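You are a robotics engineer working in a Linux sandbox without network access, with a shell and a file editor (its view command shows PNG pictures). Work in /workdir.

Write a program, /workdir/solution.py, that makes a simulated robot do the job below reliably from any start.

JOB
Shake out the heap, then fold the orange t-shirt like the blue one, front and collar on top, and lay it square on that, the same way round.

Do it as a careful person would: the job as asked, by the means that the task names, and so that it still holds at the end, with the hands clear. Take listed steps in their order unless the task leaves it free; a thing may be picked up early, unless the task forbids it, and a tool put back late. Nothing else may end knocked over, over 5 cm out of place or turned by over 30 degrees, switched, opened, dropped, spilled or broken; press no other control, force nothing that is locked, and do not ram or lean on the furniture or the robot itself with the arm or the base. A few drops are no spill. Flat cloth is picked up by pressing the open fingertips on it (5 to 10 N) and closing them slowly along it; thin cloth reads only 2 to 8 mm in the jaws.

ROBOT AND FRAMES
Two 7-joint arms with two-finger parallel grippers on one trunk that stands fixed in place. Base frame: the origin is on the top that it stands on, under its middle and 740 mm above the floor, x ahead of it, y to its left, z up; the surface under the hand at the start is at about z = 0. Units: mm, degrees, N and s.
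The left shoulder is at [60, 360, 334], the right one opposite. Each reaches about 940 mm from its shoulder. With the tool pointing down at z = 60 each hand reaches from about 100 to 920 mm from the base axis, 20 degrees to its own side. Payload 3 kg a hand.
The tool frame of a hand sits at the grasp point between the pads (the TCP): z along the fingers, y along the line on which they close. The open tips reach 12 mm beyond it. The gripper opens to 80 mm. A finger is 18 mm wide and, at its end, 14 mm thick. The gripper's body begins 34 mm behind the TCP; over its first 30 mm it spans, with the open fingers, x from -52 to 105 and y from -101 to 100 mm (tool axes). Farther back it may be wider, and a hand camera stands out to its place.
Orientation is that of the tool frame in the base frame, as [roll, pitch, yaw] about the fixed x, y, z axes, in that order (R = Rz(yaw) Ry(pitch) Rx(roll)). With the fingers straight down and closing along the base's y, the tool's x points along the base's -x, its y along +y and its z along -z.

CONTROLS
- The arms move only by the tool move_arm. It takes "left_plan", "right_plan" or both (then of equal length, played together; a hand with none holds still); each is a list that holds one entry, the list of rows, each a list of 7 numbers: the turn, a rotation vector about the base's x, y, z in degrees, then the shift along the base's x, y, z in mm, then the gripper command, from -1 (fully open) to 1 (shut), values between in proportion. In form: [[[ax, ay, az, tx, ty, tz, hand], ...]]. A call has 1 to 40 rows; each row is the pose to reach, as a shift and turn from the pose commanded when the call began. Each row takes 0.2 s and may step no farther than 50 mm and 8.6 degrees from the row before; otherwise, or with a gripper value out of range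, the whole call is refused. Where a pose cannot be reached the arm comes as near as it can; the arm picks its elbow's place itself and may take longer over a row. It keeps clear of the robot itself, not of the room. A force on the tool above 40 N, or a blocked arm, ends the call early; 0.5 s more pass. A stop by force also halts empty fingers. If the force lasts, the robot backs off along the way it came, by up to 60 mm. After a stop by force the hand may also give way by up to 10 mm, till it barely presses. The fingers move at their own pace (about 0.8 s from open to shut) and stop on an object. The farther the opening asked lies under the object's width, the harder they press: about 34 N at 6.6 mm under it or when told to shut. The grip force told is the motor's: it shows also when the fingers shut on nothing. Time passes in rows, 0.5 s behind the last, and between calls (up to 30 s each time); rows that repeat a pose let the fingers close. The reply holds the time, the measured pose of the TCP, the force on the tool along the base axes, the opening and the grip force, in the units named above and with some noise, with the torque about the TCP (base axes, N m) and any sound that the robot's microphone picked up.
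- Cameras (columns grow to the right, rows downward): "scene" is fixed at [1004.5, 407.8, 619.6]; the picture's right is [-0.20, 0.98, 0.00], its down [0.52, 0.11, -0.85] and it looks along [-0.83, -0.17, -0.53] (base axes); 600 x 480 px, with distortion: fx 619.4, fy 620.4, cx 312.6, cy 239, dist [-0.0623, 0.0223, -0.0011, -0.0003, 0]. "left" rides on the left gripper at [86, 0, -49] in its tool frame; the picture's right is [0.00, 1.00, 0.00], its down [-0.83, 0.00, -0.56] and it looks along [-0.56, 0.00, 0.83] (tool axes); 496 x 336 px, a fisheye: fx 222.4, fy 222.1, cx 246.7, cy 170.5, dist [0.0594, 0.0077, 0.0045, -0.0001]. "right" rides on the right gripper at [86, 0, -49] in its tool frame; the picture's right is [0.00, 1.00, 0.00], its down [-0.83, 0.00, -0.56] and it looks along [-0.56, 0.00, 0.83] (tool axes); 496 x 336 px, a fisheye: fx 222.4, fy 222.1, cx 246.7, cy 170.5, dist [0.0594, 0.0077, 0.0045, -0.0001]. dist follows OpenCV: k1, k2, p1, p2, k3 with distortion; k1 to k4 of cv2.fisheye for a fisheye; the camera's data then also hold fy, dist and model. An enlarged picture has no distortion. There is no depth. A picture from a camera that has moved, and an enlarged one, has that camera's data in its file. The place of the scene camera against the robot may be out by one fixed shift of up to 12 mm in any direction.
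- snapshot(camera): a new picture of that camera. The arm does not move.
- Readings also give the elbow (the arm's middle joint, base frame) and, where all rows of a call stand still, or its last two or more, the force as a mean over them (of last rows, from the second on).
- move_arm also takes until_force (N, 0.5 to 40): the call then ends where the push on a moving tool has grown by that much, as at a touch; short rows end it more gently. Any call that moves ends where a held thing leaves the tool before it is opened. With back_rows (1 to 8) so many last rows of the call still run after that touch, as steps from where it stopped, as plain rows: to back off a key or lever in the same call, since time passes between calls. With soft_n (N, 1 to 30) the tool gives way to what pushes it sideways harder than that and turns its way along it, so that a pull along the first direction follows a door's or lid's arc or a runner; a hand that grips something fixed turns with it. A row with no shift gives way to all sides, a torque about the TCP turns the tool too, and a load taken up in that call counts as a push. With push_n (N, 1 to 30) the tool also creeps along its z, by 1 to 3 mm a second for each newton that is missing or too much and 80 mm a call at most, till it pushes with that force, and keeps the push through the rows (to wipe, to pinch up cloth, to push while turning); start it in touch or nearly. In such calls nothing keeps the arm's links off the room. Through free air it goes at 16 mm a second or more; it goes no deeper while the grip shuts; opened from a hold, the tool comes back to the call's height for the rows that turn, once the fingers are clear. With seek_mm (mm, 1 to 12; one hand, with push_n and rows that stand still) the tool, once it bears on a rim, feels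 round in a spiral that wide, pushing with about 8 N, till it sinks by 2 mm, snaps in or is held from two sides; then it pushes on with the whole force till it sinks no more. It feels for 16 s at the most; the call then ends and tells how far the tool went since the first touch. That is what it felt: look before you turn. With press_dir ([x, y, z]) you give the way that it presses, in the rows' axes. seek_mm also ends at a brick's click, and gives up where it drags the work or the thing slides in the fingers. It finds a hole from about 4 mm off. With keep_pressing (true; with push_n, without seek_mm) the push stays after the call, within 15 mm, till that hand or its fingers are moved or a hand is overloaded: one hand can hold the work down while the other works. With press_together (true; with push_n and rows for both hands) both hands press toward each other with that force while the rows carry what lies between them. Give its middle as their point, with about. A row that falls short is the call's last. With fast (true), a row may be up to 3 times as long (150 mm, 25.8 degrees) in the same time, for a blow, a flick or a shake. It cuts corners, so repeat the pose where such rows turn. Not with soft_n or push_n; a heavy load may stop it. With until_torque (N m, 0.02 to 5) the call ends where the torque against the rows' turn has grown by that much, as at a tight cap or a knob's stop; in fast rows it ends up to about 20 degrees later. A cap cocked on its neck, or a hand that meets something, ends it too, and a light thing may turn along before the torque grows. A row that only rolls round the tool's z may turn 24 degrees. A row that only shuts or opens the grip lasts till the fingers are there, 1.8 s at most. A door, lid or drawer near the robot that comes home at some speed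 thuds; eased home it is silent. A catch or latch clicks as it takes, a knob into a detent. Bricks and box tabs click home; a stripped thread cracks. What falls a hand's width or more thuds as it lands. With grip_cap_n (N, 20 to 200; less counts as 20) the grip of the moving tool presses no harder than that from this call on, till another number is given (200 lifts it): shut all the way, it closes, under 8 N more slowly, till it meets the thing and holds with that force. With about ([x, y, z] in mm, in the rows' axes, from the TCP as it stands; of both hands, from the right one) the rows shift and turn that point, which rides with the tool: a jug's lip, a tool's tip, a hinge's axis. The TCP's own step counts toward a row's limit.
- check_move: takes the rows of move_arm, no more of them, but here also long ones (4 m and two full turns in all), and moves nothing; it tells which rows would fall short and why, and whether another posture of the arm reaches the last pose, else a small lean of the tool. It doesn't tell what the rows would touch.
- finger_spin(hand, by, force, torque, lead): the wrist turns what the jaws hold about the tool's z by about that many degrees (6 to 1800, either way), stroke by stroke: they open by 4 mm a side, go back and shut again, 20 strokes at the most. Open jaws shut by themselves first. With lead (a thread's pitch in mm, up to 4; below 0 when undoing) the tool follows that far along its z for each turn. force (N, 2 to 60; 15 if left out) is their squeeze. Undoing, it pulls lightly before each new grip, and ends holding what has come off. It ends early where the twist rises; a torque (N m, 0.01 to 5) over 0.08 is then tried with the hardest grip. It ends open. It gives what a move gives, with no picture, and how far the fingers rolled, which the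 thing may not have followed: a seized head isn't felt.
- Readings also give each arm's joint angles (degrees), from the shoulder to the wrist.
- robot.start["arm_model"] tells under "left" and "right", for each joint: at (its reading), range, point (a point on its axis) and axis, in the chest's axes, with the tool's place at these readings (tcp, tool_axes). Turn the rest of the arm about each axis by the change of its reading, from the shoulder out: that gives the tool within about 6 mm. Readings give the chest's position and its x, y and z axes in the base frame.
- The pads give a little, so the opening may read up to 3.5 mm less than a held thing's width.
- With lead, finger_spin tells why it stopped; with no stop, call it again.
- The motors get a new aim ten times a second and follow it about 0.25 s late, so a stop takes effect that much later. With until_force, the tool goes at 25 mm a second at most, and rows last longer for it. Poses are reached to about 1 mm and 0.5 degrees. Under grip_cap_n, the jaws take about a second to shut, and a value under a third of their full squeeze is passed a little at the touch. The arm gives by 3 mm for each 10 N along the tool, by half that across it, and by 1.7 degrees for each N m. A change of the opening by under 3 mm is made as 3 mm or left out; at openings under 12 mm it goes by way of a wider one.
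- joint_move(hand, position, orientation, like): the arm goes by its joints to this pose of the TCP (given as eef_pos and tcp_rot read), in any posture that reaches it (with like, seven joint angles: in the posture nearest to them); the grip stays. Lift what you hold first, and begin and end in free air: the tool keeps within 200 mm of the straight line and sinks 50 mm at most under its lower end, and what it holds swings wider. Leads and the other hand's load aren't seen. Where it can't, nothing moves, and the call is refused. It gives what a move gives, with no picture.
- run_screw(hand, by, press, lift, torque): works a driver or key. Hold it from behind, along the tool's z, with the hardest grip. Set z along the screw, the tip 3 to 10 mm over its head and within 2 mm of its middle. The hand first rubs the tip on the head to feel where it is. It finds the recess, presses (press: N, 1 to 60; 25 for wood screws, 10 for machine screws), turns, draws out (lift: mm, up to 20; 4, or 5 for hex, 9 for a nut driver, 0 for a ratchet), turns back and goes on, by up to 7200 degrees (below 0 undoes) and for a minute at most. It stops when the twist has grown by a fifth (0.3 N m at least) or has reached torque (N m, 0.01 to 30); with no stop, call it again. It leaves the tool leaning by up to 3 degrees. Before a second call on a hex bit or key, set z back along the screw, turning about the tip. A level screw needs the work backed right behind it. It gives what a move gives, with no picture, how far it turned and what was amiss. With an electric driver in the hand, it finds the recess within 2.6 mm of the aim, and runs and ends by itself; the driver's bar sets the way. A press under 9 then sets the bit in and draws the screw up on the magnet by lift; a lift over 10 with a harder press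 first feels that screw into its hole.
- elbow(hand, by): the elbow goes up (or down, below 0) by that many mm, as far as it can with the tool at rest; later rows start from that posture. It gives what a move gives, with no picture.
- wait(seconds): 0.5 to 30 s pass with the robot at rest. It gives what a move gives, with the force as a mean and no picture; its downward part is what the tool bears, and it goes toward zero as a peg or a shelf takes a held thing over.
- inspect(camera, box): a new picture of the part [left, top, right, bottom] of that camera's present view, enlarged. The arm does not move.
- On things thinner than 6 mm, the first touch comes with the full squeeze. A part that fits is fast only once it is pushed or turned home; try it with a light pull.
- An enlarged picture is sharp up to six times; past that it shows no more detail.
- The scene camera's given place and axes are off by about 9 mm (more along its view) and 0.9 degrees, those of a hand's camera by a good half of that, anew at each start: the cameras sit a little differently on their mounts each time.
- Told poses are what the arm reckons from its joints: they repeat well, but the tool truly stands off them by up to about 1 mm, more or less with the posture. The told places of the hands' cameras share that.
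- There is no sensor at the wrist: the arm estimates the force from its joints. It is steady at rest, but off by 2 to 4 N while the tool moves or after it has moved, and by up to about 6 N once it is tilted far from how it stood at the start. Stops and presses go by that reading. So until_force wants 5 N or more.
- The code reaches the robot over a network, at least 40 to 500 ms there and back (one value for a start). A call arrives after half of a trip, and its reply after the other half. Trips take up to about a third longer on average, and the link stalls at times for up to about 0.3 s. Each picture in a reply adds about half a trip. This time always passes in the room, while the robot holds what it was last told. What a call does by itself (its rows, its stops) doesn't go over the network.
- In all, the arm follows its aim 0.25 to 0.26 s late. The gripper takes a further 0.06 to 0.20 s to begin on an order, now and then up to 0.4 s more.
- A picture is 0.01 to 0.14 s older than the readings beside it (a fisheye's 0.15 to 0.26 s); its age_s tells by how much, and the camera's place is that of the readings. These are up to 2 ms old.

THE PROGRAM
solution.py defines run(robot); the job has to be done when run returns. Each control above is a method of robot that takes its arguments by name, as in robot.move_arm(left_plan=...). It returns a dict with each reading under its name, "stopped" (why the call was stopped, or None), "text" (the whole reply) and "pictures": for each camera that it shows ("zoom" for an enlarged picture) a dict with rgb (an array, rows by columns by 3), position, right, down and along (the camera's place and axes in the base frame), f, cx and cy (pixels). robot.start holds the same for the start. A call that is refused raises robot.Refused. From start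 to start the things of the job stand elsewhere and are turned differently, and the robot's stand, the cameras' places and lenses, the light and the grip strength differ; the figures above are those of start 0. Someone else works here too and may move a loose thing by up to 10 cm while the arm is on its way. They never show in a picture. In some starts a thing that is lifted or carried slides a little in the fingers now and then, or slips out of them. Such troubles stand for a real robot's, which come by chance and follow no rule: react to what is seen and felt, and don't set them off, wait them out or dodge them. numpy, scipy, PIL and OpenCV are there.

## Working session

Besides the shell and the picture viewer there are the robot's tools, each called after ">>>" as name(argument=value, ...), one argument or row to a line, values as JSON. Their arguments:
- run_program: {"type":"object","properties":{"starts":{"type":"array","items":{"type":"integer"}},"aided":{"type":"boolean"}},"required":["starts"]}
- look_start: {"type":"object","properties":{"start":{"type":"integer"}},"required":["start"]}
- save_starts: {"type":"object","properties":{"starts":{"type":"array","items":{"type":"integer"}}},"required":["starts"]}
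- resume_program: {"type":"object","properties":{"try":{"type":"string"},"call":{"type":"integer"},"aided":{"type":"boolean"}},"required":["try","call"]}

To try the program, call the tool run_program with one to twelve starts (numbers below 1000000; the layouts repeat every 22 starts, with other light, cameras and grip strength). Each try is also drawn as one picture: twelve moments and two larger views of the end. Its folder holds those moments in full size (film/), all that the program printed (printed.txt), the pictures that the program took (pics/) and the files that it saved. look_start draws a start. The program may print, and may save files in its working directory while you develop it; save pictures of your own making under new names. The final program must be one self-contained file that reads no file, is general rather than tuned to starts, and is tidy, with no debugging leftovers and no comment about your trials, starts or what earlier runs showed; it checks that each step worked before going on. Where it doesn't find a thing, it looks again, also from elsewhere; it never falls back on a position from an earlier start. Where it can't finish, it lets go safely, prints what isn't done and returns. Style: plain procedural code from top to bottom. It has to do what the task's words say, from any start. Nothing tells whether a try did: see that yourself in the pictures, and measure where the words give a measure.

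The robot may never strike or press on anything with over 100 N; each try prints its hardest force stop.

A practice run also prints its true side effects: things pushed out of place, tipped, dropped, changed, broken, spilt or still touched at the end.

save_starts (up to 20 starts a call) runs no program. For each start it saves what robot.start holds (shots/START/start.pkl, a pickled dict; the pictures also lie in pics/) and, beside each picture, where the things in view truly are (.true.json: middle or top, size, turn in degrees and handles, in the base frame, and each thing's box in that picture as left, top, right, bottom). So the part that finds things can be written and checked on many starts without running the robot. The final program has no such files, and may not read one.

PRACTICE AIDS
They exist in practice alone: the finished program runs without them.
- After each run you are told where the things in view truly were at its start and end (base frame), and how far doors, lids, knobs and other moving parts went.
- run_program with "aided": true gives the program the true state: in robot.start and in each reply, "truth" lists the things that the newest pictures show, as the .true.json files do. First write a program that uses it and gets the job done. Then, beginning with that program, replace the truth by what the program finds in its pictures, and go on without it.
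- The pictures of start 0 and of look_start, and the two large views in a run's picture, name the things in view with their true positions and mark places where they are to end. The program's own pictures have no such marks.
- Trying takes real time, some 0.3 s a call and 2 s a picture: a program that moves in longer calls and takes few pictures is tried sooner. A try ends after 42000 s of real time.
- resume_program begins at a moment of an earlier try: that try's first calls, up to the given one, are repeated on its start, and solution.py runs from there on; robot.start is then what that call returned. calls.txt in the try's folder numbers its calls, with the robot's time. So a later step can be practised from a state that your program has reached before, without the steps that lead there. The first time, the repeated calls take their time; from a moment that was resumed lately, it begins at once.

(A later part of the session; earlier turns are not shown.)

```bash
cd /workdir && cat dev/parts/1_head.py dev/parts/2_*.py
```

```text
"""Shakes out the orange t-shirt, folds it like the blue one and lays it square on that.

The shirt is passed from tip to tip till it hangs by its sleeves, then laid face down by its hem. Its
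sleeves are folded in, it is lifted by the shoulders and laid onto the pile in an S, front and collar
on top. Every step is chosen from a new picture, so a step that failed is simply done again.

Places on the table are complex numbers, x + iy in mm. A frame is a pair (origin, direction).
A pose of a hand is [x, y, z, yaw, lean x, lean y, opening]: at yaw 0 the fingers close along y with
the camera on the robot's side, and the wrist leans by so many degrees toward x and y.
"""
import cv2
import numpy as np
from scipy.optimize import least_squares
from scipy.spatial import ConvexHull
from scipy.spatial.transform import Rotation

HANDS = ("left", "right")
OTHER = {"left": "right", "right": "left"}
SIDE = {"left": 1, "right": -1}
SHOULDER = {"left": 60 + 360j, "right": 60 - 360j}
SHOULDER_Z, UPPER_ARM, FOREARM = 334, 327, 393
CAMERA = np.array([86.0, 0, -49])
PARK = {h: np.array([380, 640 * SIDE[h], 340, -50 * SIDE[h], 0, 0, 80.0]) for h in HANDS}
# Balls (x, y, z, radius) that enclose a hand, in its tool frame, and the trunk, in the base frame.
HAND_BALLS = np.array([[0, y, -68, 36] for y in (-70, -35, 0, 35, 70)]
                      + [[0, 0, z, r] for z, r in ((-120, 50), (-165, 52), (-207, 58), (-245, 52))]
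                      + [[86, 0, -52, 27], [0, 30, -15, 20], [0, -30, -15, 20]], float)
TRUNK_BALLS = np.array([[0, 0, z, 55 if z < 160 else 25] for z in range(30, 800, 55)], float)
# The lowest points of a shut hand, and the way in which they move as it opens.
UNDERSIDE = np.array([[0, -14, 12], [0, 14, 12], [100, 0, -34]] + [[x, y, -36] for x in (-25, 25) for y in (-90, -45, 45, 90)])
JAWS = np.sign(UNDERSIDE) * [0, 1, 0] * (UNDERSIDE[:, 2:] > 0)
# At this height of the tool its fingertips press on thin cloth but just miss the bare table.
PINCH_Z = 13.4

# Half outlines: the real part runs toward the collar, the imaginary part to the side.
TOP = [-13, -1 + 46j, -27 + 100j, -42 + 140j, -58 + 170j]
SLEEVE = [-100 + 218j, -170 + 185j, -168 + 146j]
HEM = [0, 143j, -70 + 143j]
FOLDED = [87, 94 + 43j, 64 + 84j, -84 + 77j, -95]
COLLAR = np.array([70 - 50j, 55 - 39j, 44 - 25j, 38, 44 + 25j, 55 + 39j, 70 + 50j])
FOLD_LINE = 88
# How far the shirt hangs down from one tip, from two tips and from its hem.
TIP_DROP, TIPS_DROP, HEM_DROP = 420, 290, 346
TIPS_SPAN, HEM_SPAN = 368, 256
ROUNDS = 40

CELL = 2.5
GRID = np.arange(-100, 950, CELL)[:, None] + 1j * np.arange(-850, 850, CELL)

now = {}
scene = {}


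# ---------------------------------------------------------------- plane geometry

def unit(v):
    return v / (np.abs(v) + 1e-9)


def heading(degrees):
    return np.exp(1j * np.radians(degrees))


def pair_angle(v):
    """Direction of v in degrees, counted so that 90 (from the right hand to the left) is the middle."""
    return (np.angle(v, deg=True) + 90) % 360 - 90


def over(x):
    return np.maximum(x, 0)


def place(frame, local):
    return frame[0] + frame[1] * local


def local(frame, p):
    return (p - frame[0]) / frame[1]


def in_space(p, z):
    return np.stack(np.broadcast_arrays(np.real(p), np.imag(p), z), -1)


def flat(xy):
    return xy[..., 0] + 1j * xy[..., 1]


def length(v):
    return np.linalg.norm(v, axis=-1, keepdims=True) + 1e-9


def mirrored(half):
    """The whole outline, from the end of one half round to the end of the other."""
    half = np.array(half, complex)
    return np.r_[half[half.imag > 0][::-1].conj(), half]


def convex_sides(corners):
    sides = ConvexHull(np.c_[corners.real, corners.imag]).equations
    return flat(sides), -sides[:, 2]


def outside(sides, p):
    """How far p lies outside a convex shape (below 0: inside)."""
    return ((np.asarray(p)[..., None] * sides[0].conj()).real - sides[1]).max(-1)


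def off_pile(p):
    return outside(convex_sides(place(scene["pile"], mirrored(FOLDED))), p)


def height(p, slope=45):
    """Height of what cloth at p lies on; beside the pile it slopes down to the table."""
    return scene["pile_top"] * np.clip(1 - off_pile(p) / slope, 0, 1)


# ---------------------------------------------------------------- the arms

def pose(p, z, yaw, lean=0, opening=0):
    return np.stack(np.broadcast_arrays(np.real(p), np.imag(p), z, yaw, np.real(lean), np.imag(lean), opening), -1) * 1.0


def lean_of(poses):
    return flat(poses[..., 4:])


def leaning(lean):
    return Rotation.from_rotvec(in_space(1j * lean, 0).reshape(-1, 3), degrees=True)


def tool_axes(poses):
    """The tool's x, y and z as rows."""
    yaw = heading(poses[..., 3])
    upright = np.stack([in_space(-yaw, 0), in_space(1j * yaw, 0), in_space(0 * yaw, -1)], -2)
    return upright @ leaning(lean_of(poses)).inv().as_matrix().reshape(upright.shape)


def turn_of(poses):
    return Rotation.from_matrix(tool_axes(poses).swapaxes(-1, -2))


def across(v, axis):
    v = v - (v * axis).sum(-1, keepdims=True) * axis
    return v / length(v)


def wrist(h, poses):
    """The wrist's middle and the flange, as seen from the shoulder."""
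    slant = heading(abs(lean_of(poses)))
    up = in_space(unit(lean_of(poses)) * slant.imag, slant.real)
    flange = poses[..., :3] + 210 * up - in_space(SHOULDER[h], SHOULDER_Z)
    return flange - 88 * across(flange, up), flange


def elbow(middle):
    """Where the elbow stands over an arm whose wrist has this middle."""
    reach = length(middle)
    along = (UPPER_ARM**2 + reach**2 - FOREARM**2) / (2 * reach)
    return middle / reach * along + across(np.eye(3)[2], middle / reach) * np.sqrt(over(UPPER_ARM**2 - along**2))


def leaned(h, poses):
    """The poses, leaning just enough to keep the wrist in easy reach and off the trunk, and the elbow off a wall behind.

    Near the table the jaws stay level.
    """
    tried = np.repeat(poses[..., None, :], 28, -2)
    radial, yaw, free = flat(tried) - SHOULDER[h], heading(tried[..., 3]), 1.5 * over(tried[..., 2] - 20)
    near = np.hypot(abs(radial), tried[..., 2] + 210 - SHOULDER_Z) < 620
    lean = lean_of(tried) + np.arange(0, 56, 2) * np.where(near, unit(unit(radial) + 2), -unit(radial))
    lean = np.clip((lean / yaw).real, -12 - free, 24 + free) + 1j * np.clip((lean / yaw).imag, -free, free)
    tried[..., 4], tried[..., 5] = (lean * yaw).real, (lean * yaw).imag
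    middle, flange = wrist(h, tried)
    strain = over(228 - length(middle)[..., 0]) + over(length(middle)[..., 0] - 690) + over(265 - abs(flat(flange)))
    strain += over(-(flat(elbow(middle)) / unit(flat(middle))).real - 125) + over(190 - abs(flat(middle) + SHOULDER[h]))
    return np.take_along_axis(tried, strain.round().argmin(-1)[..., None, None], -2)[..., 0, :]


def arm_balls(h, poses):
    w = wrist(h, poses)[0]
    bend = elbow(w)
    links = [bend + (w - bend) * k for k in np.linspace(0, 1, 6)] + [bend * k for k in (0, 0.35, 0.7)]
    links += [0 * w - [0, 0, down] for down in (90, 180, 270)] + [w + in_space(-60j * SIDE[h] * unit(flat(w)), 0)]
    centres = np.concatenate([poses[..., None, :3] + HAND_BALLS[:, :3] @ tool_axes(poses),
                              np.stack(links, -2) + in_space(SHOULDER[h], SHOULDER_Z)], -2)
    return centres, np.r_[HAND_BALLS[:, 3], 84, 84, 80, 76, 70, 66, [70] * 3, 80, 80, 90, 78]


def clearance(a, b):
    apart = np.linalg.norm(a[0][..., :, None, :] - b[0][..., None, :, :], axis=-1)
    return (apart - a[1][:, None] - b[1]).min((-1, -2))


def shut_hands():
    return [h for h in HANDS if now[h][6] == 0]


def room(poses, others=None):
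    """The least margin, in mm, of these poses to the arms' limits, the trunk, the pile and each other.

    Unless others tells where it is, a hand without poses is taken to hold still if shut, else to park.
    """
    others = others or {**PARK, **{h: now[h] for h in shut_hands()}}
    poses = {h: leaned(h, p) for h, p in poses.items()}
    balls = {h: arm_balls(h, poses.get(h, others[h])) for h in HANDS}
    margins = [clearance(balls["left"], balls["right"])]
    for h, p in poses.items():
        middle, flange = wrist(h, p)
        reach = length(middle)[..., 0]
        twist = SIDE[h] * (np.angle(flat(flange), deg=True) - p[..., 3]) - 45
        margins += [2 * (reach - 214), 2 * (706 - reach), 3 * (155 - abs(twist)), abs(flat(middle) + SHOULDER[h]) - 170,
                    clearance((balls[h][0], np.minimum(balls[h][1], 62)), (TRUNK_BALLS[:, :3], TRUNK_BALLS[:, 3])) - 8]
        if "pile" in scene:
            low = p[..., None, :3] + (UNDERSIDE + JAWS * p[..., None, 6:] / 2) @ tool_axes(p)
            margins.append(8 * (low[..., 2] - height(flat(low), 18) + 2).min(-1))
    return np.min(np.broadcast_arrays(*margins), 0)


def take_bearings(hands):
    """Takes the measured poses as those from which the next rows are counted."""
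    for h in hands:
        side, _, fingers = Rotation.from_euler("xyz", now["reply"][h + "_tcp_rot"], degrees=True).as_matrix().T
        lean = -unit(flat(fingers)) * np.degrees(np.arctan2(abs(flat(fingers)), -fingers[2]))
        middle = -90 * SIDE[h]
        yaw = middle + np.angle(-flat(leaning(-lean).apply(side)[0]) / heading(middle), deg=True)
        opening = min(now["reply"][h + "_opening"], 80)
        now[h] = np.r_[now["reply"][h + "_eef_pos"], yaw, lean.real, lean.imag, opening * (opening > 20)]


def rows_through(ways, speed):
    """Rows from the present poses through the waypoints, in steps of at most speed mm."""
    stops = {h: np.vstack([now[h], leaned(h, np.array(way, ndmin=2))]) for h, way in ways.items()}
    legs = np.array([np.diff(s, axis=0) for s in stops.values()])
    need = np.maximum(length(legs[..., :3]) / speed, length(legs[..., 3:6]) / (speed / 6))
    counts = np.ceil(need.max(0)[:, 0]).astype(int)
    rows = {}
    for h, s in stops.items():
        rows[h] = np.vstack([np.linspace(a, b, n + 1)[1:] for a, b, n in zip(s, s[1:], counts)])
        rows[h][:, 6] = np.repeat(s[1:, 6], counts)
    return rows


def go(ways, speed=45, may_stop=False, **options):
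    """Moves the hands through their waypoints; raises RuntimeError where that does not come off."""
    rows = rows_through(rows_through(ways, speed), speed * 1.08)
    if room(rows, now).min() < min(-8, room({h: now[h] for h in rows}, now) - 2):
        raise RuntimeError("no room for the move")
    for first in range(0, len(next(iter(rows.values()))), 40):
        plans = {}
        for h in rows:
            part = rows[h][first:first + 40]
            turns = (turn_of(part) * turn_of(now[h]).inv()).as_rotvec(degrees=True)
            plans[h + "_plan"] = [np.c_[turns, part[:, :3] - now[h][:3], 1 - part[:, 6] / 40].tolist()]
        now["reply"] = reply = now["robot"].move_arm(**plans, **options, fast=speed > 45)
        now.update({h: rows[h][:first + 40][-1] for h in rows})
        if reply["stopped"] or any(length(now[h][:3] - reply[h + "_eef_pos"]) > 12 for h in rows):
            take_bearings(rows)
            if not may_stop:
                raise RuntimeError(reply["stopped"] or "a hand fell short")


def arc(h, start, goal):
    """Waypoints that lead round the arm's own shoulder, well above the table."""
    way = np.linspace(start, goal, 4 + int(length((goal - start)[:4])[0] / 60))
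    ends = flat(way[[0, -1]]) - SHOULDER[h]
    p = SHOULDER[h] + np.linspace(*abs(ends), len(way)) * np.exp(1j * np.linspace(*np.angle(ends), len(way)))
    return np.vstack([pose(p, np.maximum(way[:, 2], 150), way[:, 3], lean_of(way), goal[6])[1:-1], goal])


def swing(h, goal):
    """Takes an empty hand to this pose by its joints, with the elbow straight above the arm."""
    w, flange = wrist(h, goal)
    reach, bearing = length(w)[0], np.angle(flat(flange), deg=True)
    raised = np.degrees(np.arcsin(w[2] / reach) + np.arccos((UPPER_ARM**2 + reach**2 - FOREARM**2) / (2 * UPPER_ARM * reach)))
    bend = 206.7 - np.degrees(np.arccos((UPPER_ARM**2 + FOREARM**2 - reach**2) / (2 * UPPER_ARM * FOREARM)))
    joints = np.array([-SIDE[h] * bearing, 75.4 - raised, 0, bend, 0, 104.6 + raised - bend, SIDE[h] * (goal[3] - bearing)])
    try:
        now["reply"] = now["robot"].joint_move(hand=h, position=goal[:3].tolist(), like=joints.tolist(),
                                               orientation=turn_of(goal).as_euler("xyz", degrees=True).tolist())
    except now["robot"].Refused:
        return go({h: arc(h, now[h], goal)}, 100)
    take_bearings([h])
    if length(now[h][:3] - goal[:3]) > 12:
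        raise RuntimeError(now["reply"]["stopped"] or "a hand fell short")


def travel(goals):
    """Takes the empty hands to these poses, in an order that keeps them apart. An empty hand with none parks."""
    def merit(order):
        places, least = dict(now), 25
        for h, goal in order:
            least = min(least, room({h: arc(h, places[h], goal)}, places).min())
            places[h] = goal
        return least - 3 * len(order)

    moves = [(h, leaned(h, goals.get(h, PARK[h]))) for h in HANDS if h not in shut_hands()]
    moves = sorted(((h, goal) for h, goal in moves if length((goal - now[h])[:6]) > 8), key=lambda m: m[0] in goals)
    orders = [moves, moves[::-1]]
    orders += [[(h, PARK[h]) for h, _ in order[-count:]] + order for order in orders for count in (1, 2)]
    for h, goal in max(orders, key=merit):
        swing(h, goal)
```

```bash
cd /workdir && cat dev/parts/3_*.py
```

```text
# ---------------------------------------------------------------- seeing

def camera_axes(picture):
    return np.array([picture["right"], picture["down"], picture["along"]], float).T


def corrected(picture):
    """The picture with its camera's place and axes put right."""
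    error, axes = scene["camera_error"][HANDS.index(picture["hand"])], camera_axes(picture)
    right, down, along = (axes @ Rotation.from_rotvec(error[3:], degrees=True).as_matrix()).T
    return {**picture, "position": picture["position"] + axes @ error[:3], "right": right, "down": down, "along": along}


def from_above(picture, z, grid=GRID):
    """The logarithm of a hand camera's colours at the grid's places; nan where it does not see them."""
    x, y, depth = np.moveaxis((in_space(grid, z) - picture["position"]) @ camera_axes(picture), -1, 0)
    angle = np.arctan2(np.hypot(x, y), depth)
    spread = angle * np.polyval([*picture["dist"][3::-1], 1], angle**2) / (np.hypot(x, y) + 1e-9)
    u, v = picture["cx"] + picture["f"] * x * spread, picture["cy"] + picture["fy"] * y * spread
    rgb = cv2.GaussianBlur(picture["rgb"].astype("f4"), (0, 0), 0.6)
    colours = np.log(cv2.remap(rgb, u.astype("f4"), v.astype("f4"), cv2.INTER_LINEAR) + 4)
    above_fingers = v < picture["cy"] + 60
    colours[~(above_fingers & (v > 1) & (u > 1) & (u < rgb.shape[1] - 2) & (angle < 1.02))] = np.nan
    return colours


def warmth(colours):
    return colours[..., 0] - colours[..., 2]


def redness(colours):
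    return colours[..., 0] - 1.5 * colours[..., 1] + 0.5 * colours[..., 2]


def disc(mm):
    return cv2.getStructuringElement(cv2.MORPH_ELLIPSE, (2 * round(mm / CELL) + 1,) * 2)


def grown(mask, mm):
    return cv2.dilate(mask.astype("u1"), disc(mm)) > 0


def cleaned(mask, mm):
    return cv2.morphologyEx(mask.astype("u1"), cv2.MORPH_OPEN, disc(mm)) > 0


def value_at(image, p):
    cell = (np.asarray(p) - GRID[0, 0]) / CELL
    return image[np.clip(np.rint(cell.real).astype(int), 0, GRID.shape[0] - 1),
                 np.clip(np.rint(cell.imag).astype(int), 0, GRID.shape[1] - 1)]


def area(mask):
    return mask.sum() * CELL**2


def blobs(mask):
    """The mask's separate parts with their holes filled, the largest first."""
    contours = cv2.findContours(mask.astype("u1"), cv2.RETR_EXTERNAL, cv2.CHAIN_APPROX_NONE)[0]
    return [cv2.drawContours(np.zeros(mask.shape, "u1"), [c], 0, 1, -1) > 0
            for c in sorted(contours, key=cv2.contourArea, reverse=True)[:4]]


def even_outline(corners, smooth=1):
    """Points about 6 mm apart along a closed polygon, with their outward normals."""
    corners = np.r_[corners, corners[0]]
    way = np.r_[0, np.cumsum(abs(np.diff(corners)))]
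    points = np.interp(np.linspace(0, way[-1], max(int(way[-1] / 6), 8), endpoint=False), way, corners)
    normals = unit(np.roll(points, -smooth) - np.roll(points, smooth)) / 1j
    return points, normals * np.sign((points.conj() * normals).real.sum())


def outline(mask):
    contour = max(cv2.findContours(mask.astype("u1"), cv2.RETR_EXTERNAL, cv2.CHAIN_APPROX_NONE)[0], key=len)
    points, normals = even_outline(GRID[contour[:, 0, 1], contour[:, 0, 0]], 2)
    return points + normals * CELL / 2, normals


def pattern(half):
    """The points and normals of a symmetric piece of outline that is open at its near end."""
    corners = mirrored(half)
    points, normals = even_outline(corners)
    return part_of((points, normals), (abs(points.real - corners[-1].real) > 1) | (abs(points.imag) > corners[-1].imag))


def part_of(edge, chosen):
    return edge[0][chosen], edge[1][chosen]


def misfit(edge, model, frame):
    """Distances between seen points (rows) and model points (columns); large where they face apart."""
    facing = (edge[1][:, None] / (model[1] * frame[1])).real
    return abs(edge[0][:, None] - place(frame, model[0])) + 100 * over(0.85 - facing)


def refine(edge, model, frame):
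    """Slides and turns the frame till the model lies on the nearest parts of the seen edge."""
    origin, direction = frame
    for reach in (16, 12, 9, 7, 5, 5):
        distances = misfit(edge, model, (origin, direction))
        nearest, weight = distances.argmin(1), np.exp(-(distances.min(1) / reach) ** 2 / 4)
        points, normals = place((origin, direction), model[0][nearest]), model[1][nearest] * direction
        pivot = np.average(points, weights=weight + 1e-9)
        slopes = np.c_[normals.real, normals.imag, (1j * (points - pivot) / normals).real / 100] * weight[:, None]
        gaps = ((edge[0] - points) / normals).real * weight
        x, y, turn = np.linalg.solve(slopes.T @ slopes + 0.3 * np.eye(3), slopes.T @ gaps)
        origin = pivot + x + 1j * y + (origin - pivot) * np.exp(1j * turn / 100)
        direction = direction * np.exp(1j * turn / 100)
    return origin, direction


def fits(edge, model, directions, count):
    """Frames in which the model lies on much of the seen edge, found by voting."""
    found, middle = [], edge[0].mean()
    for direction in directions:
        i, j = np.nonzero((edge[1][:, None] / (model[1] * direction)).real > 0.96)
        cells = (edge[0][i] - model[0][j] * direction - middle) / 6 + 100 + 100j
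        votes = np.histogram2d(cells.real, cells.imag, 200, [[0, 200]] * 2)[0]
        votes = cv2.GaussianBlur(votes, (0, 0), 1)
        x, y = np.unravel_index(votes.argmax(), votes.shape)
        found.append((votes.max(), middle + 6 * (x - 99.5 + 1j * (y - 99.5)), direction))
    peaks = []
    for _, origin, direction in sorted(found, key=lambda f: -f[0]):
        if all(abs(origin - o) + 200 * abs(direction - d) > 60 for o, d in peaks):
            peaks.append((origin, direction))
    return [refine(edge, model, frame) for frame in peaks[:count]]


def matched(edge, model, frame, tolerance=8):
    """For each model point, how well (0 to 1) the seen edge runs through it."""
    return np.exp(-(over(misfit(edge, model, frame).min(0) - 3) / tolerance) ** 2)


def grain_matches(pictures):
    """Pairs of rays (two picture numbers, two directions in their cameras) that meet the same wood grain."""
    grains = []
    for picture in pictures:
        colours = from_above(picture, 0)
        wood = (warmth(colours) > 0.35) & (redness(colours) < 0.27)
        grey = np.nan_to_num(colours.mean(-1), nan=4)
        grain = cv2.GaussianBlur(grey, (0, 0), 0.5) - cv2.GaussianBlur(grey, (0, 0), 4)
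        grain /= np.sqrt(cv2.GaussianBlur(grain**2, (0, 0), 8) + 1e-4)
        wood &= (abs(GRID.real - 380) < 430) & (abs(GRID.imag) < 680)
        grains.append((np.clip(128 + 45 * grain, 0, 255).astype("u1"), ~grown(~wood, 28)))
    pairs = []
    for i, j in zip(*np.triu_indices(len(pictures), 1)):
        both = (grains[i][1] & grains[j][1]).astype("u1")
        spots = cv2.goodFeaturesToTrack(grains[i][0], 150, 0.01, 12, mask=both, blockSize=15)
        for u, v in [] if spots is None else spots[:, 0].astype(int):
            window, patch = grains[j][0][v - 21:v + 22, u - 21:u + 22], grains[i][0][v - 13:v + 14, u - 13:u + 14]
            score = cv2.matchTemplate(window, patch, cv2.TM_CCOEFF_NORMED)
            a, b = np.unravel_index(score.argmax(), score.shape)
            if score[a, b] < 0.55 or min(a, b) < 1 or max(a, b) > 15:
                continue
            peak = score[a - 1:a + 2, b - 1:b + 2]
            da, db = np.gradient(peak)
            mixed = (da[1, 2] - da[1, 0]) / 2
            bend = [[np.diff(peak[:, 1], 2)[0], mixed], [mixed, np.diff(peak[1], 2)[0]]]
            if np.linalg.eigvalsh(bend).max() < -0.015:
                shift = CELL * flat([a - 8, b - 8] - np.linalg.solve(bend, [da[1, 1], db[1, 1]]))
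                rays = [(in_space(p, 0) - pictures[k]["position"]) @ camera_axes(pictures[k])
                        for k, p in ((i, GRID[v, u]), (j, GRID[v, u] + shift))]
                pairs.append([i, j, *rays[0], *rays[1]])
    return np.array(pairs).reshape(-1, 8)


def calibrate(pictures):
    """Finds how the hand cameras sit on their mounts, so that all pictures agree on the table's grain."""
    def disagreement(error, pairs, scale):
        scene["camera_error"] = error.reshape(2, 6)
        views = [corrected(p) for p in pictures]
        places, axes = np.array([v["position"] for v in views]), np.array([camera_axes(v) for v in views])
        hits = []
        for k, ray in ((pairs[:, 0].astype(int), pairs[:, 2:5]), (pairs[:, 1].astype(int), pairs[:, 5:])):
            ray = np.einsum("nij,nj->ni", axes[k], ray)
            hits.append(places[k, :2] - ray[:, :2] * places[k, 2:] / ray[:, 2:])
        return np.r_[(hits[0] - hits[1]).ravel() / scale, error / np.tile([4, 4, 6, 0.5, 0.5, 0.5], 2)]

    scene["camera_error"] = np.zeros((2, 6))
    for scale in (3, 1):
        pairs = grain_matches([corrected(p) for p in pictures])
        best = least_squares(disagreement, scene["camera_error"].ravel(), loss="cauchy", args=(pairs, scale))
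        scene["camera_error"] = best.x.reshape(2, 6)


def median_seen(views):
    """The median over the views that see a place; 0 where none does."""
    views = np.sort(views, 0)
    count = np.isfinite(views).sum(0, keepdims=True)
    middle = [np.take_along_axis(views, k, 0)[0] for k in (over(count - 1) // 2, count // 2)]
    return np.nan_to_num(np.mean(middle, 0))


def find_pile(pictures):
    """Finds the blue shirt, its height from the pictures' parallax and its collar from outline and seam."""
    model, guess = even_outline(mirrored(FOLDED)), 30
    views = [from_above(p, guess) for p in pictures]
    best = (0.6, None)
    for blob in blobs(cleaned(median_seen([warmth(v) for v in views]) < -0.1, 10)):
        edge = outline(blob)
        for frame in fits(edge, model, heading(np.arange(0, 360, 5)), 1):
            best = max(best, (matched(edge, model, frame).mean(), blob), key=lambda b: b[0])
    if best[1] is None:
        return False
    near = grown(best[1], 25)
    whole = [k for k, v in enumerate(views) if np.isfinite(v[near]).all()
             and 0.85 < area(near & (warmth(v) < -0.1)) / area(best[1]) < 1.2]
    if not whole:
        return False
    slopes, places = [[0, 0, 0.05]], [0.05 * guess]
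    for k in whole:
        middle, eye = GRID[near & (warmth(views[k]) < -0.1)].mean(), np.array(pictures[k]["position"])
        lean = (flat(eye) - middle) / (eye[2] - guess)
        slopes += [[1, 0, -lean.real], [0, 1, -lean.imag]]
        places += [(middle - lean * guess).real, (middle - lean * guess).imag]
    x, y, z = np.linalg.lstsq(slopes, places, rcond=None)[0]
    scene["pile_top"] = z + 13
    colours = median_seen([from_above(pictures[k], z + 8) for k in whole])
    edge = outline(blobs(cleaned(near & (warmth(colours) < -0.1), 10))[0])
    grey = cv2.GaussianBlur(colours.mean(-1), (0, 0), 1)

    def likeness(frame):
        seam = value_at(grey, place(frame, COLLAR - 14)) - value_at(grey, place(frame, COLLAR))
        return matched(edge, model, frame, 4).mean() + 3 * np.median(seam)

    first = fits(edge, model, heading(np.arange(0, 360, 5)), 1)[0]
    scene["pile"] = max((refine(edge, model, (x + 1j * y, first[1] * 1j**k)) for k in range(4)), key=likeness)
    return True


def find_table(pictures):
    """Finds the table's four edges. One that does not show clearly is put just beyond what stands on it."""
    slopes = []
    for colours in (from_above(p, 0) for p in pictures):
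        tints = cv2.GaussianBlur(np.dstack([warmth(colours), 2 * redness(colours), colours.mean(-1) / 2]), (0, 0), 1.3)
        slopes.append(np.gradient(tints, CELL, axis=(0, 1)))
    slope = flat(np.moveaxis(median_seen(slopes), 0, -1))
    strength = length(abs(slope))[..., 0]
    steep = strength > 0.002
    weight = np.minimum(strength[steep] / 0.006, 1) * CELL**2 / 12
    slope, points = slope[steep] / strength[steep][:, None], GRID[steep]
    standing = np.r_[list(SHOULDER.values()), place(scene["pile"], mirrored(FOLDED))]

    def edge_toward(normal):
        nearest = (standing / normal).real.max()
        beyond = (points / normal).real - nearest
        square_on = ((slope / normal).real ** 2).sum(1) ** 2
        lengths = np.bincount((beyond[beyond > 0] / 4).astype(int), (weight * square_on)[beyond > 0], 400)
        lengths = np.convolve(lengths, np.ones(3), "same") - np.convolve(lengths, np.ones(21) / 7, "same")
        return lengths.max(), nearest + (4 * lengths.argmax() + 2 if lengths.max() > 280 else 45)

    def sides(angle):
        return np.array([edge_toward(heading(angle) * 1j**k) for k in range(4)])

    angle = max(np.arange(0, 90, 1.5), key=lambda a: sides(a)[:, 0].sum())
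    angle = max(angle + np.arange(-1, 1.1, 0.5), key=lambda a: sides(a)[:, 0].sum())
    scene["table"] = heading(angle) * 1j ** np.arange(4), sides(angle)[:, 1]


def follow_pile(pictures):
    """Keeps the pile's place up to date from as much of its edge as shows."""
    points, normals = [], []
    for picture in pictures:
        colours = from_above(picture, scene["pile_top"] - 5)
        blue = cleaned((warmth(colours) < -0.1) & (abs(GRID - scene["pile"][0]) < 260), 5)
        blue &= outside(scene["table"], GRID) < 20
        for blob in blobs(blue):
            p, n = outline(blob)
            beside = value_at(colours, p + 9 * n)
            free = (redness(beside) < scene["wood"] + 0.1) & (warmth(beside) > 0.5) & (area(blob) > 1500)
            points, normals = np.r_[points, p[free]], np.r_[normals, n[free]]
    if len(points) > 40:
        edge, model = (points, normals), even_outline(mirrored(FOLDED))
        frames = fits(edge, model, scene["pile"][1] * heading(np.arange(-40, 41, 5)), 1)
        frames.append(refine(edge, model, scene["pile"]))
        shares = [matched(edge, model, frame, 4).mean() for frame in frames]
        if max(shares) > 0.45:
            scene["pile"] = frames[int(shares[1] > shares[0] - 0.1)]


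def find_shirt(colours):
    """What a view from above shows of the orange shirt, or None."""
    on_table = (outside(scene["table"], GRID) < -3) & (abs(GRID) > 70)
    for h in HANDS:
        on_table &= abs(GRID - SHOULDER[h]) > 105
    red, warm = (cv2.GaussianBlur(tint(colours), (0, 0), 0.7) for tint in (redness, warmth))
    wood = on_table & (warm > 0.5) & (red < 0.27)
    if area(wood) < 5000:
        return None
    scene["wood"] = np.median(red[wood])
    orange = cleaned(on_table & (red > scene["wood"] + 0.125) & (warm > red + 0.33), 2.5)
    parts = blobs(orange)
    if not parts or area(parts[0]) < 4000:
        return None
    pale = cleaned((warm < 0.55) & (warm > -0.05) & ~grown(warm < -0.2, 8), 4)
    near = grown(parts[0], 40)
    pale &= near & (outside(convex_sides(GRID[orange & near]), GRID) < 0)
    mask = blobs(orange | grown(pale, 4))[0]
    return {"mask": mask, "edge": outline(mask), "print": GRID[pale & mask], "middle": GRID[mask].mean(),
            "whole": np.isfinite(red[grown(mask, 10)]).all()}


def eye(p, z, yaw, tilt=22):
    """The pose that puts a hand's camera at this place, looking nearly straight down."""
    poses = pose(p, z, yaw, tilt * heading(yaw), 80)
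    poses[..., :3] -= CAMERA @ tool_axes(poses)
    return poses


def snap(hands):
    now["robot"].wait(seconds=0.5)
    return [{**now["robot"].snapshot(camera=h)["pictures"][h], "hand": h} for h in hands]


def survey(turn=0):
    """Looks over the whole table from six places; gives the middle of the orange shirt, or None."""
    pictures = []
    for p, z, yaw, tilt in ((400 + 200j, 620, 0, 22), (430 + 400j, 500, -80, 22), (520 + 230j, 520, -165, 30)):
        travel({h: eye(p.real + 1j * SIDE[h] * (p.imag + 2 * turn), z, SIDE[h] * (yaw + turn), tilt) for h in HANDS})
        pictures += snap(HANDS)
    calibrate(pictures)
    pictures = [corrected(p) for p in pictures]
    if not find_pile(pictures):
        return None
    find_table(pictures)
    shirt = find_shirt(median_seen([from_above(p, 4) for p in pictures]))
    return shirt and shirt["middle"]


def glance(p, z=520):
    """Looks down on p with an empty hand; gives what shows of the shirt, or None."""
    choices = []
    for h in HANDS:
        if h not in shut_hands():
            poses = eye(p, z, -90 * SIDE[h] + np.arange(-120, 121, 15))
            effort = abs(poses[:, 3] - now[h][3]) + abs(p - SHOULDER[h]) - 30 * np.minimum(room({h: poses}), 25)
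            effort += 40 * abs(lean_of(leaned(h, poses)) - lean_of(poses))
            choices.append((effort.min(), h, poses[effort.argmin()]))
    _, h, goal = min(choices, key=lambda c: c[0])
    travel({h: goal})
    picture = corrected(snap([h])[0])
    follow_pile([picture])
    shirt = find_shirt(from_above(picture, height(GRID) + 4))
    if shirt:
        scene["shirt"] = shirt["middle"]
    return shirt


def look():
    """Looks at the shirt where it is thought to lie, and again till all of it is in view."""
    for z in (540, 580, 620):
        shirt = glance(scene["shirt"], z)
        if shirt and shirt["whole"]:
            break
    return shirt
```

```bash
cd /workdir && cat dev/parts/4_*.py dev/parts/5_*.py
```

```text
# ---------------------------------------------------------------- handling cloth

def holding(hands, middle, z, angle, span=0, roll=10):
    """Poses of shut hands that stand span apart along angle, with their cameras outward.

    The wrists of hands that are close together roll apart, unless the arm is bent too sharply for that.
    """
    poses = {}
    for h in hands:
        outward = SIDE[h] * heading(angle)
        p = middle + outward * span / 2
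        lean = (len(hands) == 2) * (np.asarray(span) < 200) * np.clip((abs(p - SHOULDER[h]) + z - 390) / 8, 0, roll)
        poses[h] = pose(p, np.maximum(z, height(p, 5) + 22), angle - 90 - 90 * SIDE[h], outward * lean)
    return poses


def descent(h, grip, opening, inward, levels):
    """Poses so far above a pinch, with the jaws open and the finger on the inward side over the grip."""
    p = flat(grip) - inward * opening / 2
    lean = lean_of(leaned(h, pose(p, PINCH_Z, grip[..., 3], lean_of(grip))))
    z = PINCH_Z + 0.15 * abs(lean) + scene["pile_top"] * (off_pile(p) < -5)
    return pose(p[..., None], z[..., None] + levels, grip[..., 3:4], lean[..., None], opening)


def pinch_room(grips, opening, inward=0):
    return room({h: descent(h, grip, opening, inward, [135, 60, 0]) for h, grip in grips.items()}).min(-1)


def holds(h, least=0.7):
    return h in shut_hands() and least < now["reply"][h + "_opening"]


def check_hold(hands):
    for h in hands:
        if not holds(h):
            raise RuntimeError(f"the {h} hand holds no cloth")


def pinch(grips, opening, inward=0, least=1.5):
    """Presses the open fingertips on the cloth and shuts them slowly; the one on the inward side stands still."""
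    above = {h: descent(h, grip, opening, inward, [135, 42]) for h, grip in grips.items()}
    aside = {h: flat(grip) - np.mean([flat(g) for g in grips.values()]) for h, grip in grips.items()}
    travel({h: way[0] + pose(unit(aside[h]) * over(150 - abs(aside[h])), 0, 0) for h, way in above.items()})
    go(above, 100)
    gaps = np.r_[np.linspace(opening, 12, 5), 0, 0]
    for h, grip in grips.items():
        way = descent(h, grip, opening, inward, [25, 20, 15, 10, 6, 4, 2])
        for deeper in (0, 0.6, 1.2):
            go({h: way}, may_stop=True, until_force=12)
            z = max(way[-1, 2] - 2, now["reply"][h + "_eef_pos"][2] - 2.2) - deeper
            go({h: pose(flat(grip) - inward * gaps / 2, z + (gaps == 0), grip[3], lean_of(way[-1]), gaps)}, may_stop=True)
            if holds(h, least) or z > way[-1, 2] + 8:
                break
            go({h: pose(flat(now[h]), now[h][2] + np.array([4, 4, 4]), grip[3], lean_of(now[h]), opening)})
    check_hold(grips)


def let_go(hands, toward, opening, stroke=0, climb=0):
    """Opens with one finger standing still, strokes the cloth's edge flat and rises."""
    shifts = toward * (opening * np.array([0.25] + [0.5] * 6) + stroke * np.array([0, 0, 0, 0.5, 1, 1, 1]))
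    rises = np.array([0, 0, 0, climb / 2, climb, 50, 110])
    gaps = opening * np.array([0.5] + [1] * 6)
    keep = [0, 1, 2, 3, 4, 5, 6] if stroke > 20 else [0, 1, 2, 4, 5, 6] if stroke else [0, 1, 2, 5, 6]
    go({h: pose(flat(now[h]) + shifts, now[h][2] + rises, now[h][3], lean_of(now[h]), gaps)[keep] for h in hands})


def set_down(hands):
    """Lowers what these hands hold, opens them and lifts them clear."""
    ways = {}
    for h in hands:
        low = min(now[h][2], height(flat(now[h])) + 45)
        lean = unit(lean_of(now[h])) * min(abs(lean_of(now[h])), 12) * (abs(flat(now["left"] - now["right"])) < 200)
        ways[h] = pose(flat(now[h]), low + np.array([0, 0, 0, 0, 110]), now[h][3], lean, np.array([0, 34, 34, 34, 34]))
    go(ways)


def lift(goals, speed):
    """Peels the held shirt off the table and takes it to these poses."""
    start, end = (np.mean([flat(poses[h]) for h in goals]) for poses in (now, goals))
    middle = start + (scene["shirt"] - start) * np.array([0.08, 0.3, 0.4, 0.2, 0]) + (end - start) * np.array([0, 0, 0, 0.5, 1])
    share, ways = np.array([0, 0.1, 0.4, 0.7, 1]), {}
    for h, goal in goals.items():
        first, last = flat(now[h]) - start + 1e-6, flat(goal) - end + 1e-6
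        ways[h] = now[h] + np.outer(share, goal - now[h])
        z = now[h][2] + (goal[2] - now[h][2]) * np.array([0.15, 0.5, 1, 1, 1])
        ways[h][:, :3] = in_space(middle + first * (last / first) ** share, z)
    go(ways, speed)
    check_hold(goals)


def recover(keep_hold):
    """After a hitch: opens the hands and lifts them clear. One that holds the shirt up may keep it."""
    now["reply"] = now["robot"].wait(seconds=0.5)
    take_bearings(HANDS)
    keeper = [h for h in HANDS if keep_hold and holds(h) and now[h][2] > 120][:1]
    for h in (None, *HANDS):
        try:
            if h is None:
                if not keeper and any(map(holds, HANDS)):
                    set_down(shut_hands())
            elif h in keeper:
                scene["shirt"] = flat(now[h])
            elif now[h][6] == 0 or now[h][2] < 120:
                go({h: pose(flat(now[h]), now[h][2] + np.zeros(3), now[h][3], lean_of(now[h]), 34)})
                go({h: pose(flat(now[h]), max(now[h][2], 150), now[h][3], lean_of(now[h]), 34)})
        except (RuntimeError, now["robot"].Refused) as hitch:
            print("while letting go:", hitch)


# ---------------------------------------------------------------- choosing places

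def awkward(h, p):
    """How hard it is for this hand to work at p."""
    reach = abs(p - SHOULDER[h])
    cramped = over(310 - reach) + 2 * over(280 - reach) + 3 * over(260 - abs(p - SHOULDER[OTHER[h]]))
    return cramped + over(reach - 680) + over(170 - np.real(p))


def pair_cost(frame, spot):
    """How hard it is to work with the left hand at this spot of the frame and the right one opposite."""
    askew = abs(np.angle(frame[1], deg=True))
    return awkward("left", place(frame, spot)) + awkward("right", place(frame, np.conj(spot))) + askew / 4


def crowding(frame, half):
    """The cost of a cloth of this half outline reaching onto the pile, against the arms or over the table's edge."""
    free = [off_pile(GRID) - 15, -outside(scene["table"], GRID) - 5] + [abs(GRID - s) - 105 for s in SHOULDER.values()]
    rim = even_outline(mirrored(half))[0]
    points = place((frame[0][:, None], frame[1][:, None]), np.r_[rim[::4], (rim[::12] + rim.mean()) / 2, rim.mean()])
    depth = over(-value_at(np.min(free, 0), points)).max(1)
    return 5 * depth + depth**2 / 4


def spots(xs, ys, angles, lengths=0):
    """Every combination of a place, a direction and a length."""
    return [a.ravel() for a in np.meshgrid(xs[:, None] + 1j * ys, heading(angles), lengths)]


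def cheapest(cost, margin):
    """The index of the cheapest candidate that leaves the arms room (margin gives that)."""
    for chunk in np.argsort(cost)[:1600].reshape(-1, 40):
        spare = margin(chunk)
        if spare.max() > 6:
            return chunk[np.argmin(cost[chunk] + over(20 - spare) + 1e4 * (spare <= 6))]
    raise RuntimeError("no room to lay the shirt")


# ---------------------------------------------------------------- shaking out

def shake_and_lay(hands, frame, laid, cost, drop, spans):
    """Lifts the held shirt, shakes it and lays its free end out flat; the hands keep their hold.

    The cheapest of the candidates is taken: frame is where the free end comes to lie, pointing away
    from the hands, and laid is the length that is laid. Gives the frame that was taken.
    """
    def way(k):
        away, far = frame[1][k, None], laid[k, None]
        back = np.array([-20, -20, 5, 0, 0, 0]) + far * np.array([0, 0, 0, 0.5, 1, 1])
        z = np.minimum(drop - back + [95, 50, 0, 0, 0, 0], [np.inf] * 5 + [45])
        span = spans[0] + (spans[1] - spans[0]) * np.array([0, 0, 0, 0.5, 1, 1])
        angle = pair_angle(away * (1j if len(hands) == 2 else -SIDE[hands[0]]))
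        return holding(hands, frame[0][k, None] - away * back, z, angle, span)

    k = cheapest(cost, lambda k: room(way(k), PARK).min(-1))
    ways = way(k)
    scene["lay"] = None, None
    lift({h: p[0] for h, p in ways.items()}, 90)
    flicks = np.array([-1, 1, -1, 1, -1, 1, 0, 0, 0, 0, 0])
    go({h: p[0] + pose(45 * frame[1][k] * flicks, 45 * flicks, 0) for h, p in ways.items()}, 135)
    go({h: p[1:-1] for h, p in ways.items()})
    scene["shirt"] = frame[0][k] - frame[1][k] * min(laid[k], 280) / 2
    check_hold(hands)
    return frame[0][k], frame[1][k]


def lay_in_line(h):
    """Lays the shirt that hangs from this hand in a line, with its lowest tip toward the other hand."""
    end, away, laid = spots(np.arange(160, 401, 20), SIDE[h] * np.arange(20, 261, 20),
                            -90 * SIDE[h] + np.arange(-45, 46, 7.5), 270)
    frame = (end + away * laid, away)
    cost = crowding(frame, [100 + 70j, -300 + 70j]) / 2 + 2 * awkward(OTHER[h], place(frame, 66)) + awkward(h, end) / 2
    cost += abs(frame[0] - 280 + 50j * SIDE[h]) / 3
    return shake_and_lay([h], frame, laid, cost, TIP_DROP, (0, 0))


def toward_trunk(longest):
    """Candidates for a lay with both hands that ends before the trunk: frames, lengths and the cost of the hands' place."""
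    end, away, laid = spots(np.arange(110, 291, 15), np.arange(-90, 91, 15), np.arange(-45, 46, 7.5), np.arange(longest, 99, -10))
    return (end + away * laid, away), laid, longest - laid + 0.15 * pair_cost((end, away), 130j)


def lay_by_tips(span, keeper=None, changes=2):
    """Lays out what hangs below the two held tips; below both sleeves that is the hem.

    The keeper holds on while the other hand looks for a better tip and changes over to it.
    """
    frame, laid, cost = toward_trunk(190)
    cost += crowding(frame, [12 + 150j, -90 + 170j, -190 + 170j]) + pair_cost(frame, -30 + 128j)
    lay = shake_and_lay(HANDS, frame, laid, cost, TIPS_DROP, (span, min(span, 260)))
    if keeper:
        free = OTHER[keeper]
        set_down([free])
        shirt = glance(place(lay, -70 + 70j * SIDE[free]))
        if shirt and not flat_hem(shirt, lay):
            top = free_sleeve(shirt, lay)
            if top and top[1] == SIDE[free] and sleeve(shirt, *top)[0] == free and abs(top[0][1] - lay[1]) > 0.27:
                take([free], *sleeve(shirt, *top)[1])
                return lay_by_tips(TIPS_SPAN)
            if not top and changes:
                take([free], *just_inside(shirt, outermost(shirt, lay, -40 + 40j * SIDE[free], 1, 150)))
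                return lay_by_tips(250, free, changes - 1)
    set_down(shut_hands())
    scene["lay"] = "by two tips", lay


def lay_by_hem(grips, inward):
    """Takes the hem's corners and lays the shirt's upper half out, with its collar away from the robot."""
    pinch(grips, 30, inward)
    frame, laid, cost = toward_trunk(190)
    cost += crowding(frame, [25, 32 + 76j, -30 + 195j, -90 + 230j, -170 + 195j, -195 + 145j]) + pair_cost(frame, -50 + 72j)
    cost += sum(np.minimum(*(awkward(h, place(frame, -102 + s)) for h in HANDS)) for s in (160j, -160j)) + 3 * over(160 - laid)
    lay = shake_and_lay(HANDS, frame, laid, cost, HEM_DROP, (HEM_SPAN, HEM_SPAN))
    fold_hem(lay)


def take(hands, spot, inward):
    """Pinches this spot across the inward direction with the first of these hands that has room; gives that hand."""
    angles = 90 + np.arange(-120, 121, 15)
    for h in hands:
        grips = holding([h], spot, 0, angles)
        spare = pinch_room(grips, 40)
        k = np.argmax(np.minimum(spare, 20) - abs(angles - 90) / 30 + 5 * abs((heading(angles) / inward).real))
        if spare[k] > 0:
            pinch({h: grips[h][k]}, 40)
            return h
    raise RuntimeError("the shirt is out of reach")


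def just_inside(shirt, tip):
    """A spot on the cloth just inside this point of its outline, and the direction that leads there."""
    inward = unit(GRID[shirt["mask"] & (abs(GRID - tip) < 45)].mean() - tip)
    return tip + 24 * inward, inward


def outermost(shirt, frame, around, outward, within):
    """The outline's outermost point near this place of the frame."""
    points = local(frame, shirt["edge"][0])
    return shirt["edge"][0][np.argmax((points / outward).real - 100 * over(abs(points - around) - within))]


def best_fit(shirt, model, directions):
    frame = fits(shirt["edge"], model, directions, 1)[0]
    return matched(shirt["edge"], model, frame).mean(), frame


def face_up(shirt, around):
    return np.sum(abs(shirt["print"] - around) < 70) * CELL**2 > 1000


def flat_hem(shirt, lay):
    """The grips for the hem's corners and their inward direction, if the hem lies flat there; else None."""
    share, frame = best_fit(shirt, pattern(HEM), lay[1] * heading(np.arange(-24, 25, 3)))
    left, right = (outermost(shirt, frame, 143j * side, 1 + 1j * side, 50) - frame[1] * (38 + 18j * side) for side in (1, -1))
    if share > 0.75 and area(shirt["mask"]) > 52000:
        return holding(HANDS, (left + right) / 2, 0, pair_angle(left - right), abs(left - right)), 1j * unit(left - right)
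    return None


def sleeve(shirt, frame, side):
    """The hand that has to take this sleeve for the shirt to end face down, and where to take it."""
    hand = "left" if (side > 0) != face_up(shirt, place(frame, -145)) else "right"
    return hand, just_inside(shirt, outermost(shirt, frame, -110 + 190j * side, 1j * side, 80))


def free_sleeve(shirt, lay):
    """Where a shoulder with its sleeve lies flat: the frame of the shirt's top and the side of that sleeve; else None."""
    model, found = pattern(TOP + SLEEVE), []
    for side in (1, -1):
        shown = part_of(model, side * model[0].imag > -100)
        found.append((*best_fit(shirt, shown, lay[1] * heading(-side * np.arange(-5, 71, 3))), side))
    share, frame, side = max(found, key=lambda f: f[0])
    return (frame, side) if share > 0.7 and abs(np.angle(frame[1] / lay[1], deg=True)) < 56 else None


def spread(h, owner, doubt=40):
    """Passes the shirt on till it hangs by a true tip in the owner's hand; then lays it out by that and the lowest tip.

    From a true tip the shirt is longest. The more doubt there is about the hold, the more length is asked for.
    """
    for passes in range(5):
        line = lay_in_line(h)
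        for held in (True, False):
            shirt = glance(line[0])
            if shirt is None:
                raise RuntimeError("the shirt is out of sight")
            tip = outermost(shirt, line, -80, 1, 220)
            beyond = local(line, tip).real
            if held and h == owner and beyond > 12 + doubt - 15 * passes**2:
                take([OTHER[h]], *just_inside(shirt, tip))
                return lay_by_tips(min(330 + beyond, TIPS_SPAN), owner)
            if held:
                set_down([h])
        owner = OTHER[owner]
        h = take([owner, OTHER[owner]], *just_inside(shirt, tip))
    raise RuntimeError("the shirt stays tangled")


def spread_by_sleeve(shirt, frame, sides):
    owner, where = min((sleeve(shirt, frame, side) for side in sides), key=lambda s: awkward(s[0], s[1][0]))
    spread(take([owner, OTHER[owner]], *where), owner, 0)


def spread_by_tip(shirt, merit):
    """Spreads the shirt from the point of its outline with the most merit that can be taken well."""
    points = shirt["edge"][0]
    unsound = over(outside(scene["table"], points) + 30) + over(25 - off_pile(points))
    unsound += np.minimum(*(awkward(h, points) for h in HANDS))
    luck = now["dice"].uniform(0, 1 + 40 * scene["hitches"], len(points))
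    spot, inward = just_inside(shirt, points[np.argmax(merit - unsound + luck)])
    h = take(sorted(HANDS, key=lambda h: awkward(h, spot) + abs(spot - SHOULDER[h]) / 20), spot, inward)
    spread(h, h)


def spread_further(shirt, lay):
    """Goes on from a lay by two tips: to the hem if that lies flat, else toward a hold on both sleeves."""
    hem = flat_hem(shirt, lay)
    if hem and pinch_room(hem[0], 30, hem[1]) > -3:
        return lay_by_hem(*hem)
    if top := free_sleeve(shirt, lay):
        return spread_by_sleeve(shirt, top[0], top[1:])
    return spread_by_tip(shirt, local(lay, shirt["edge"][0]).real)
```

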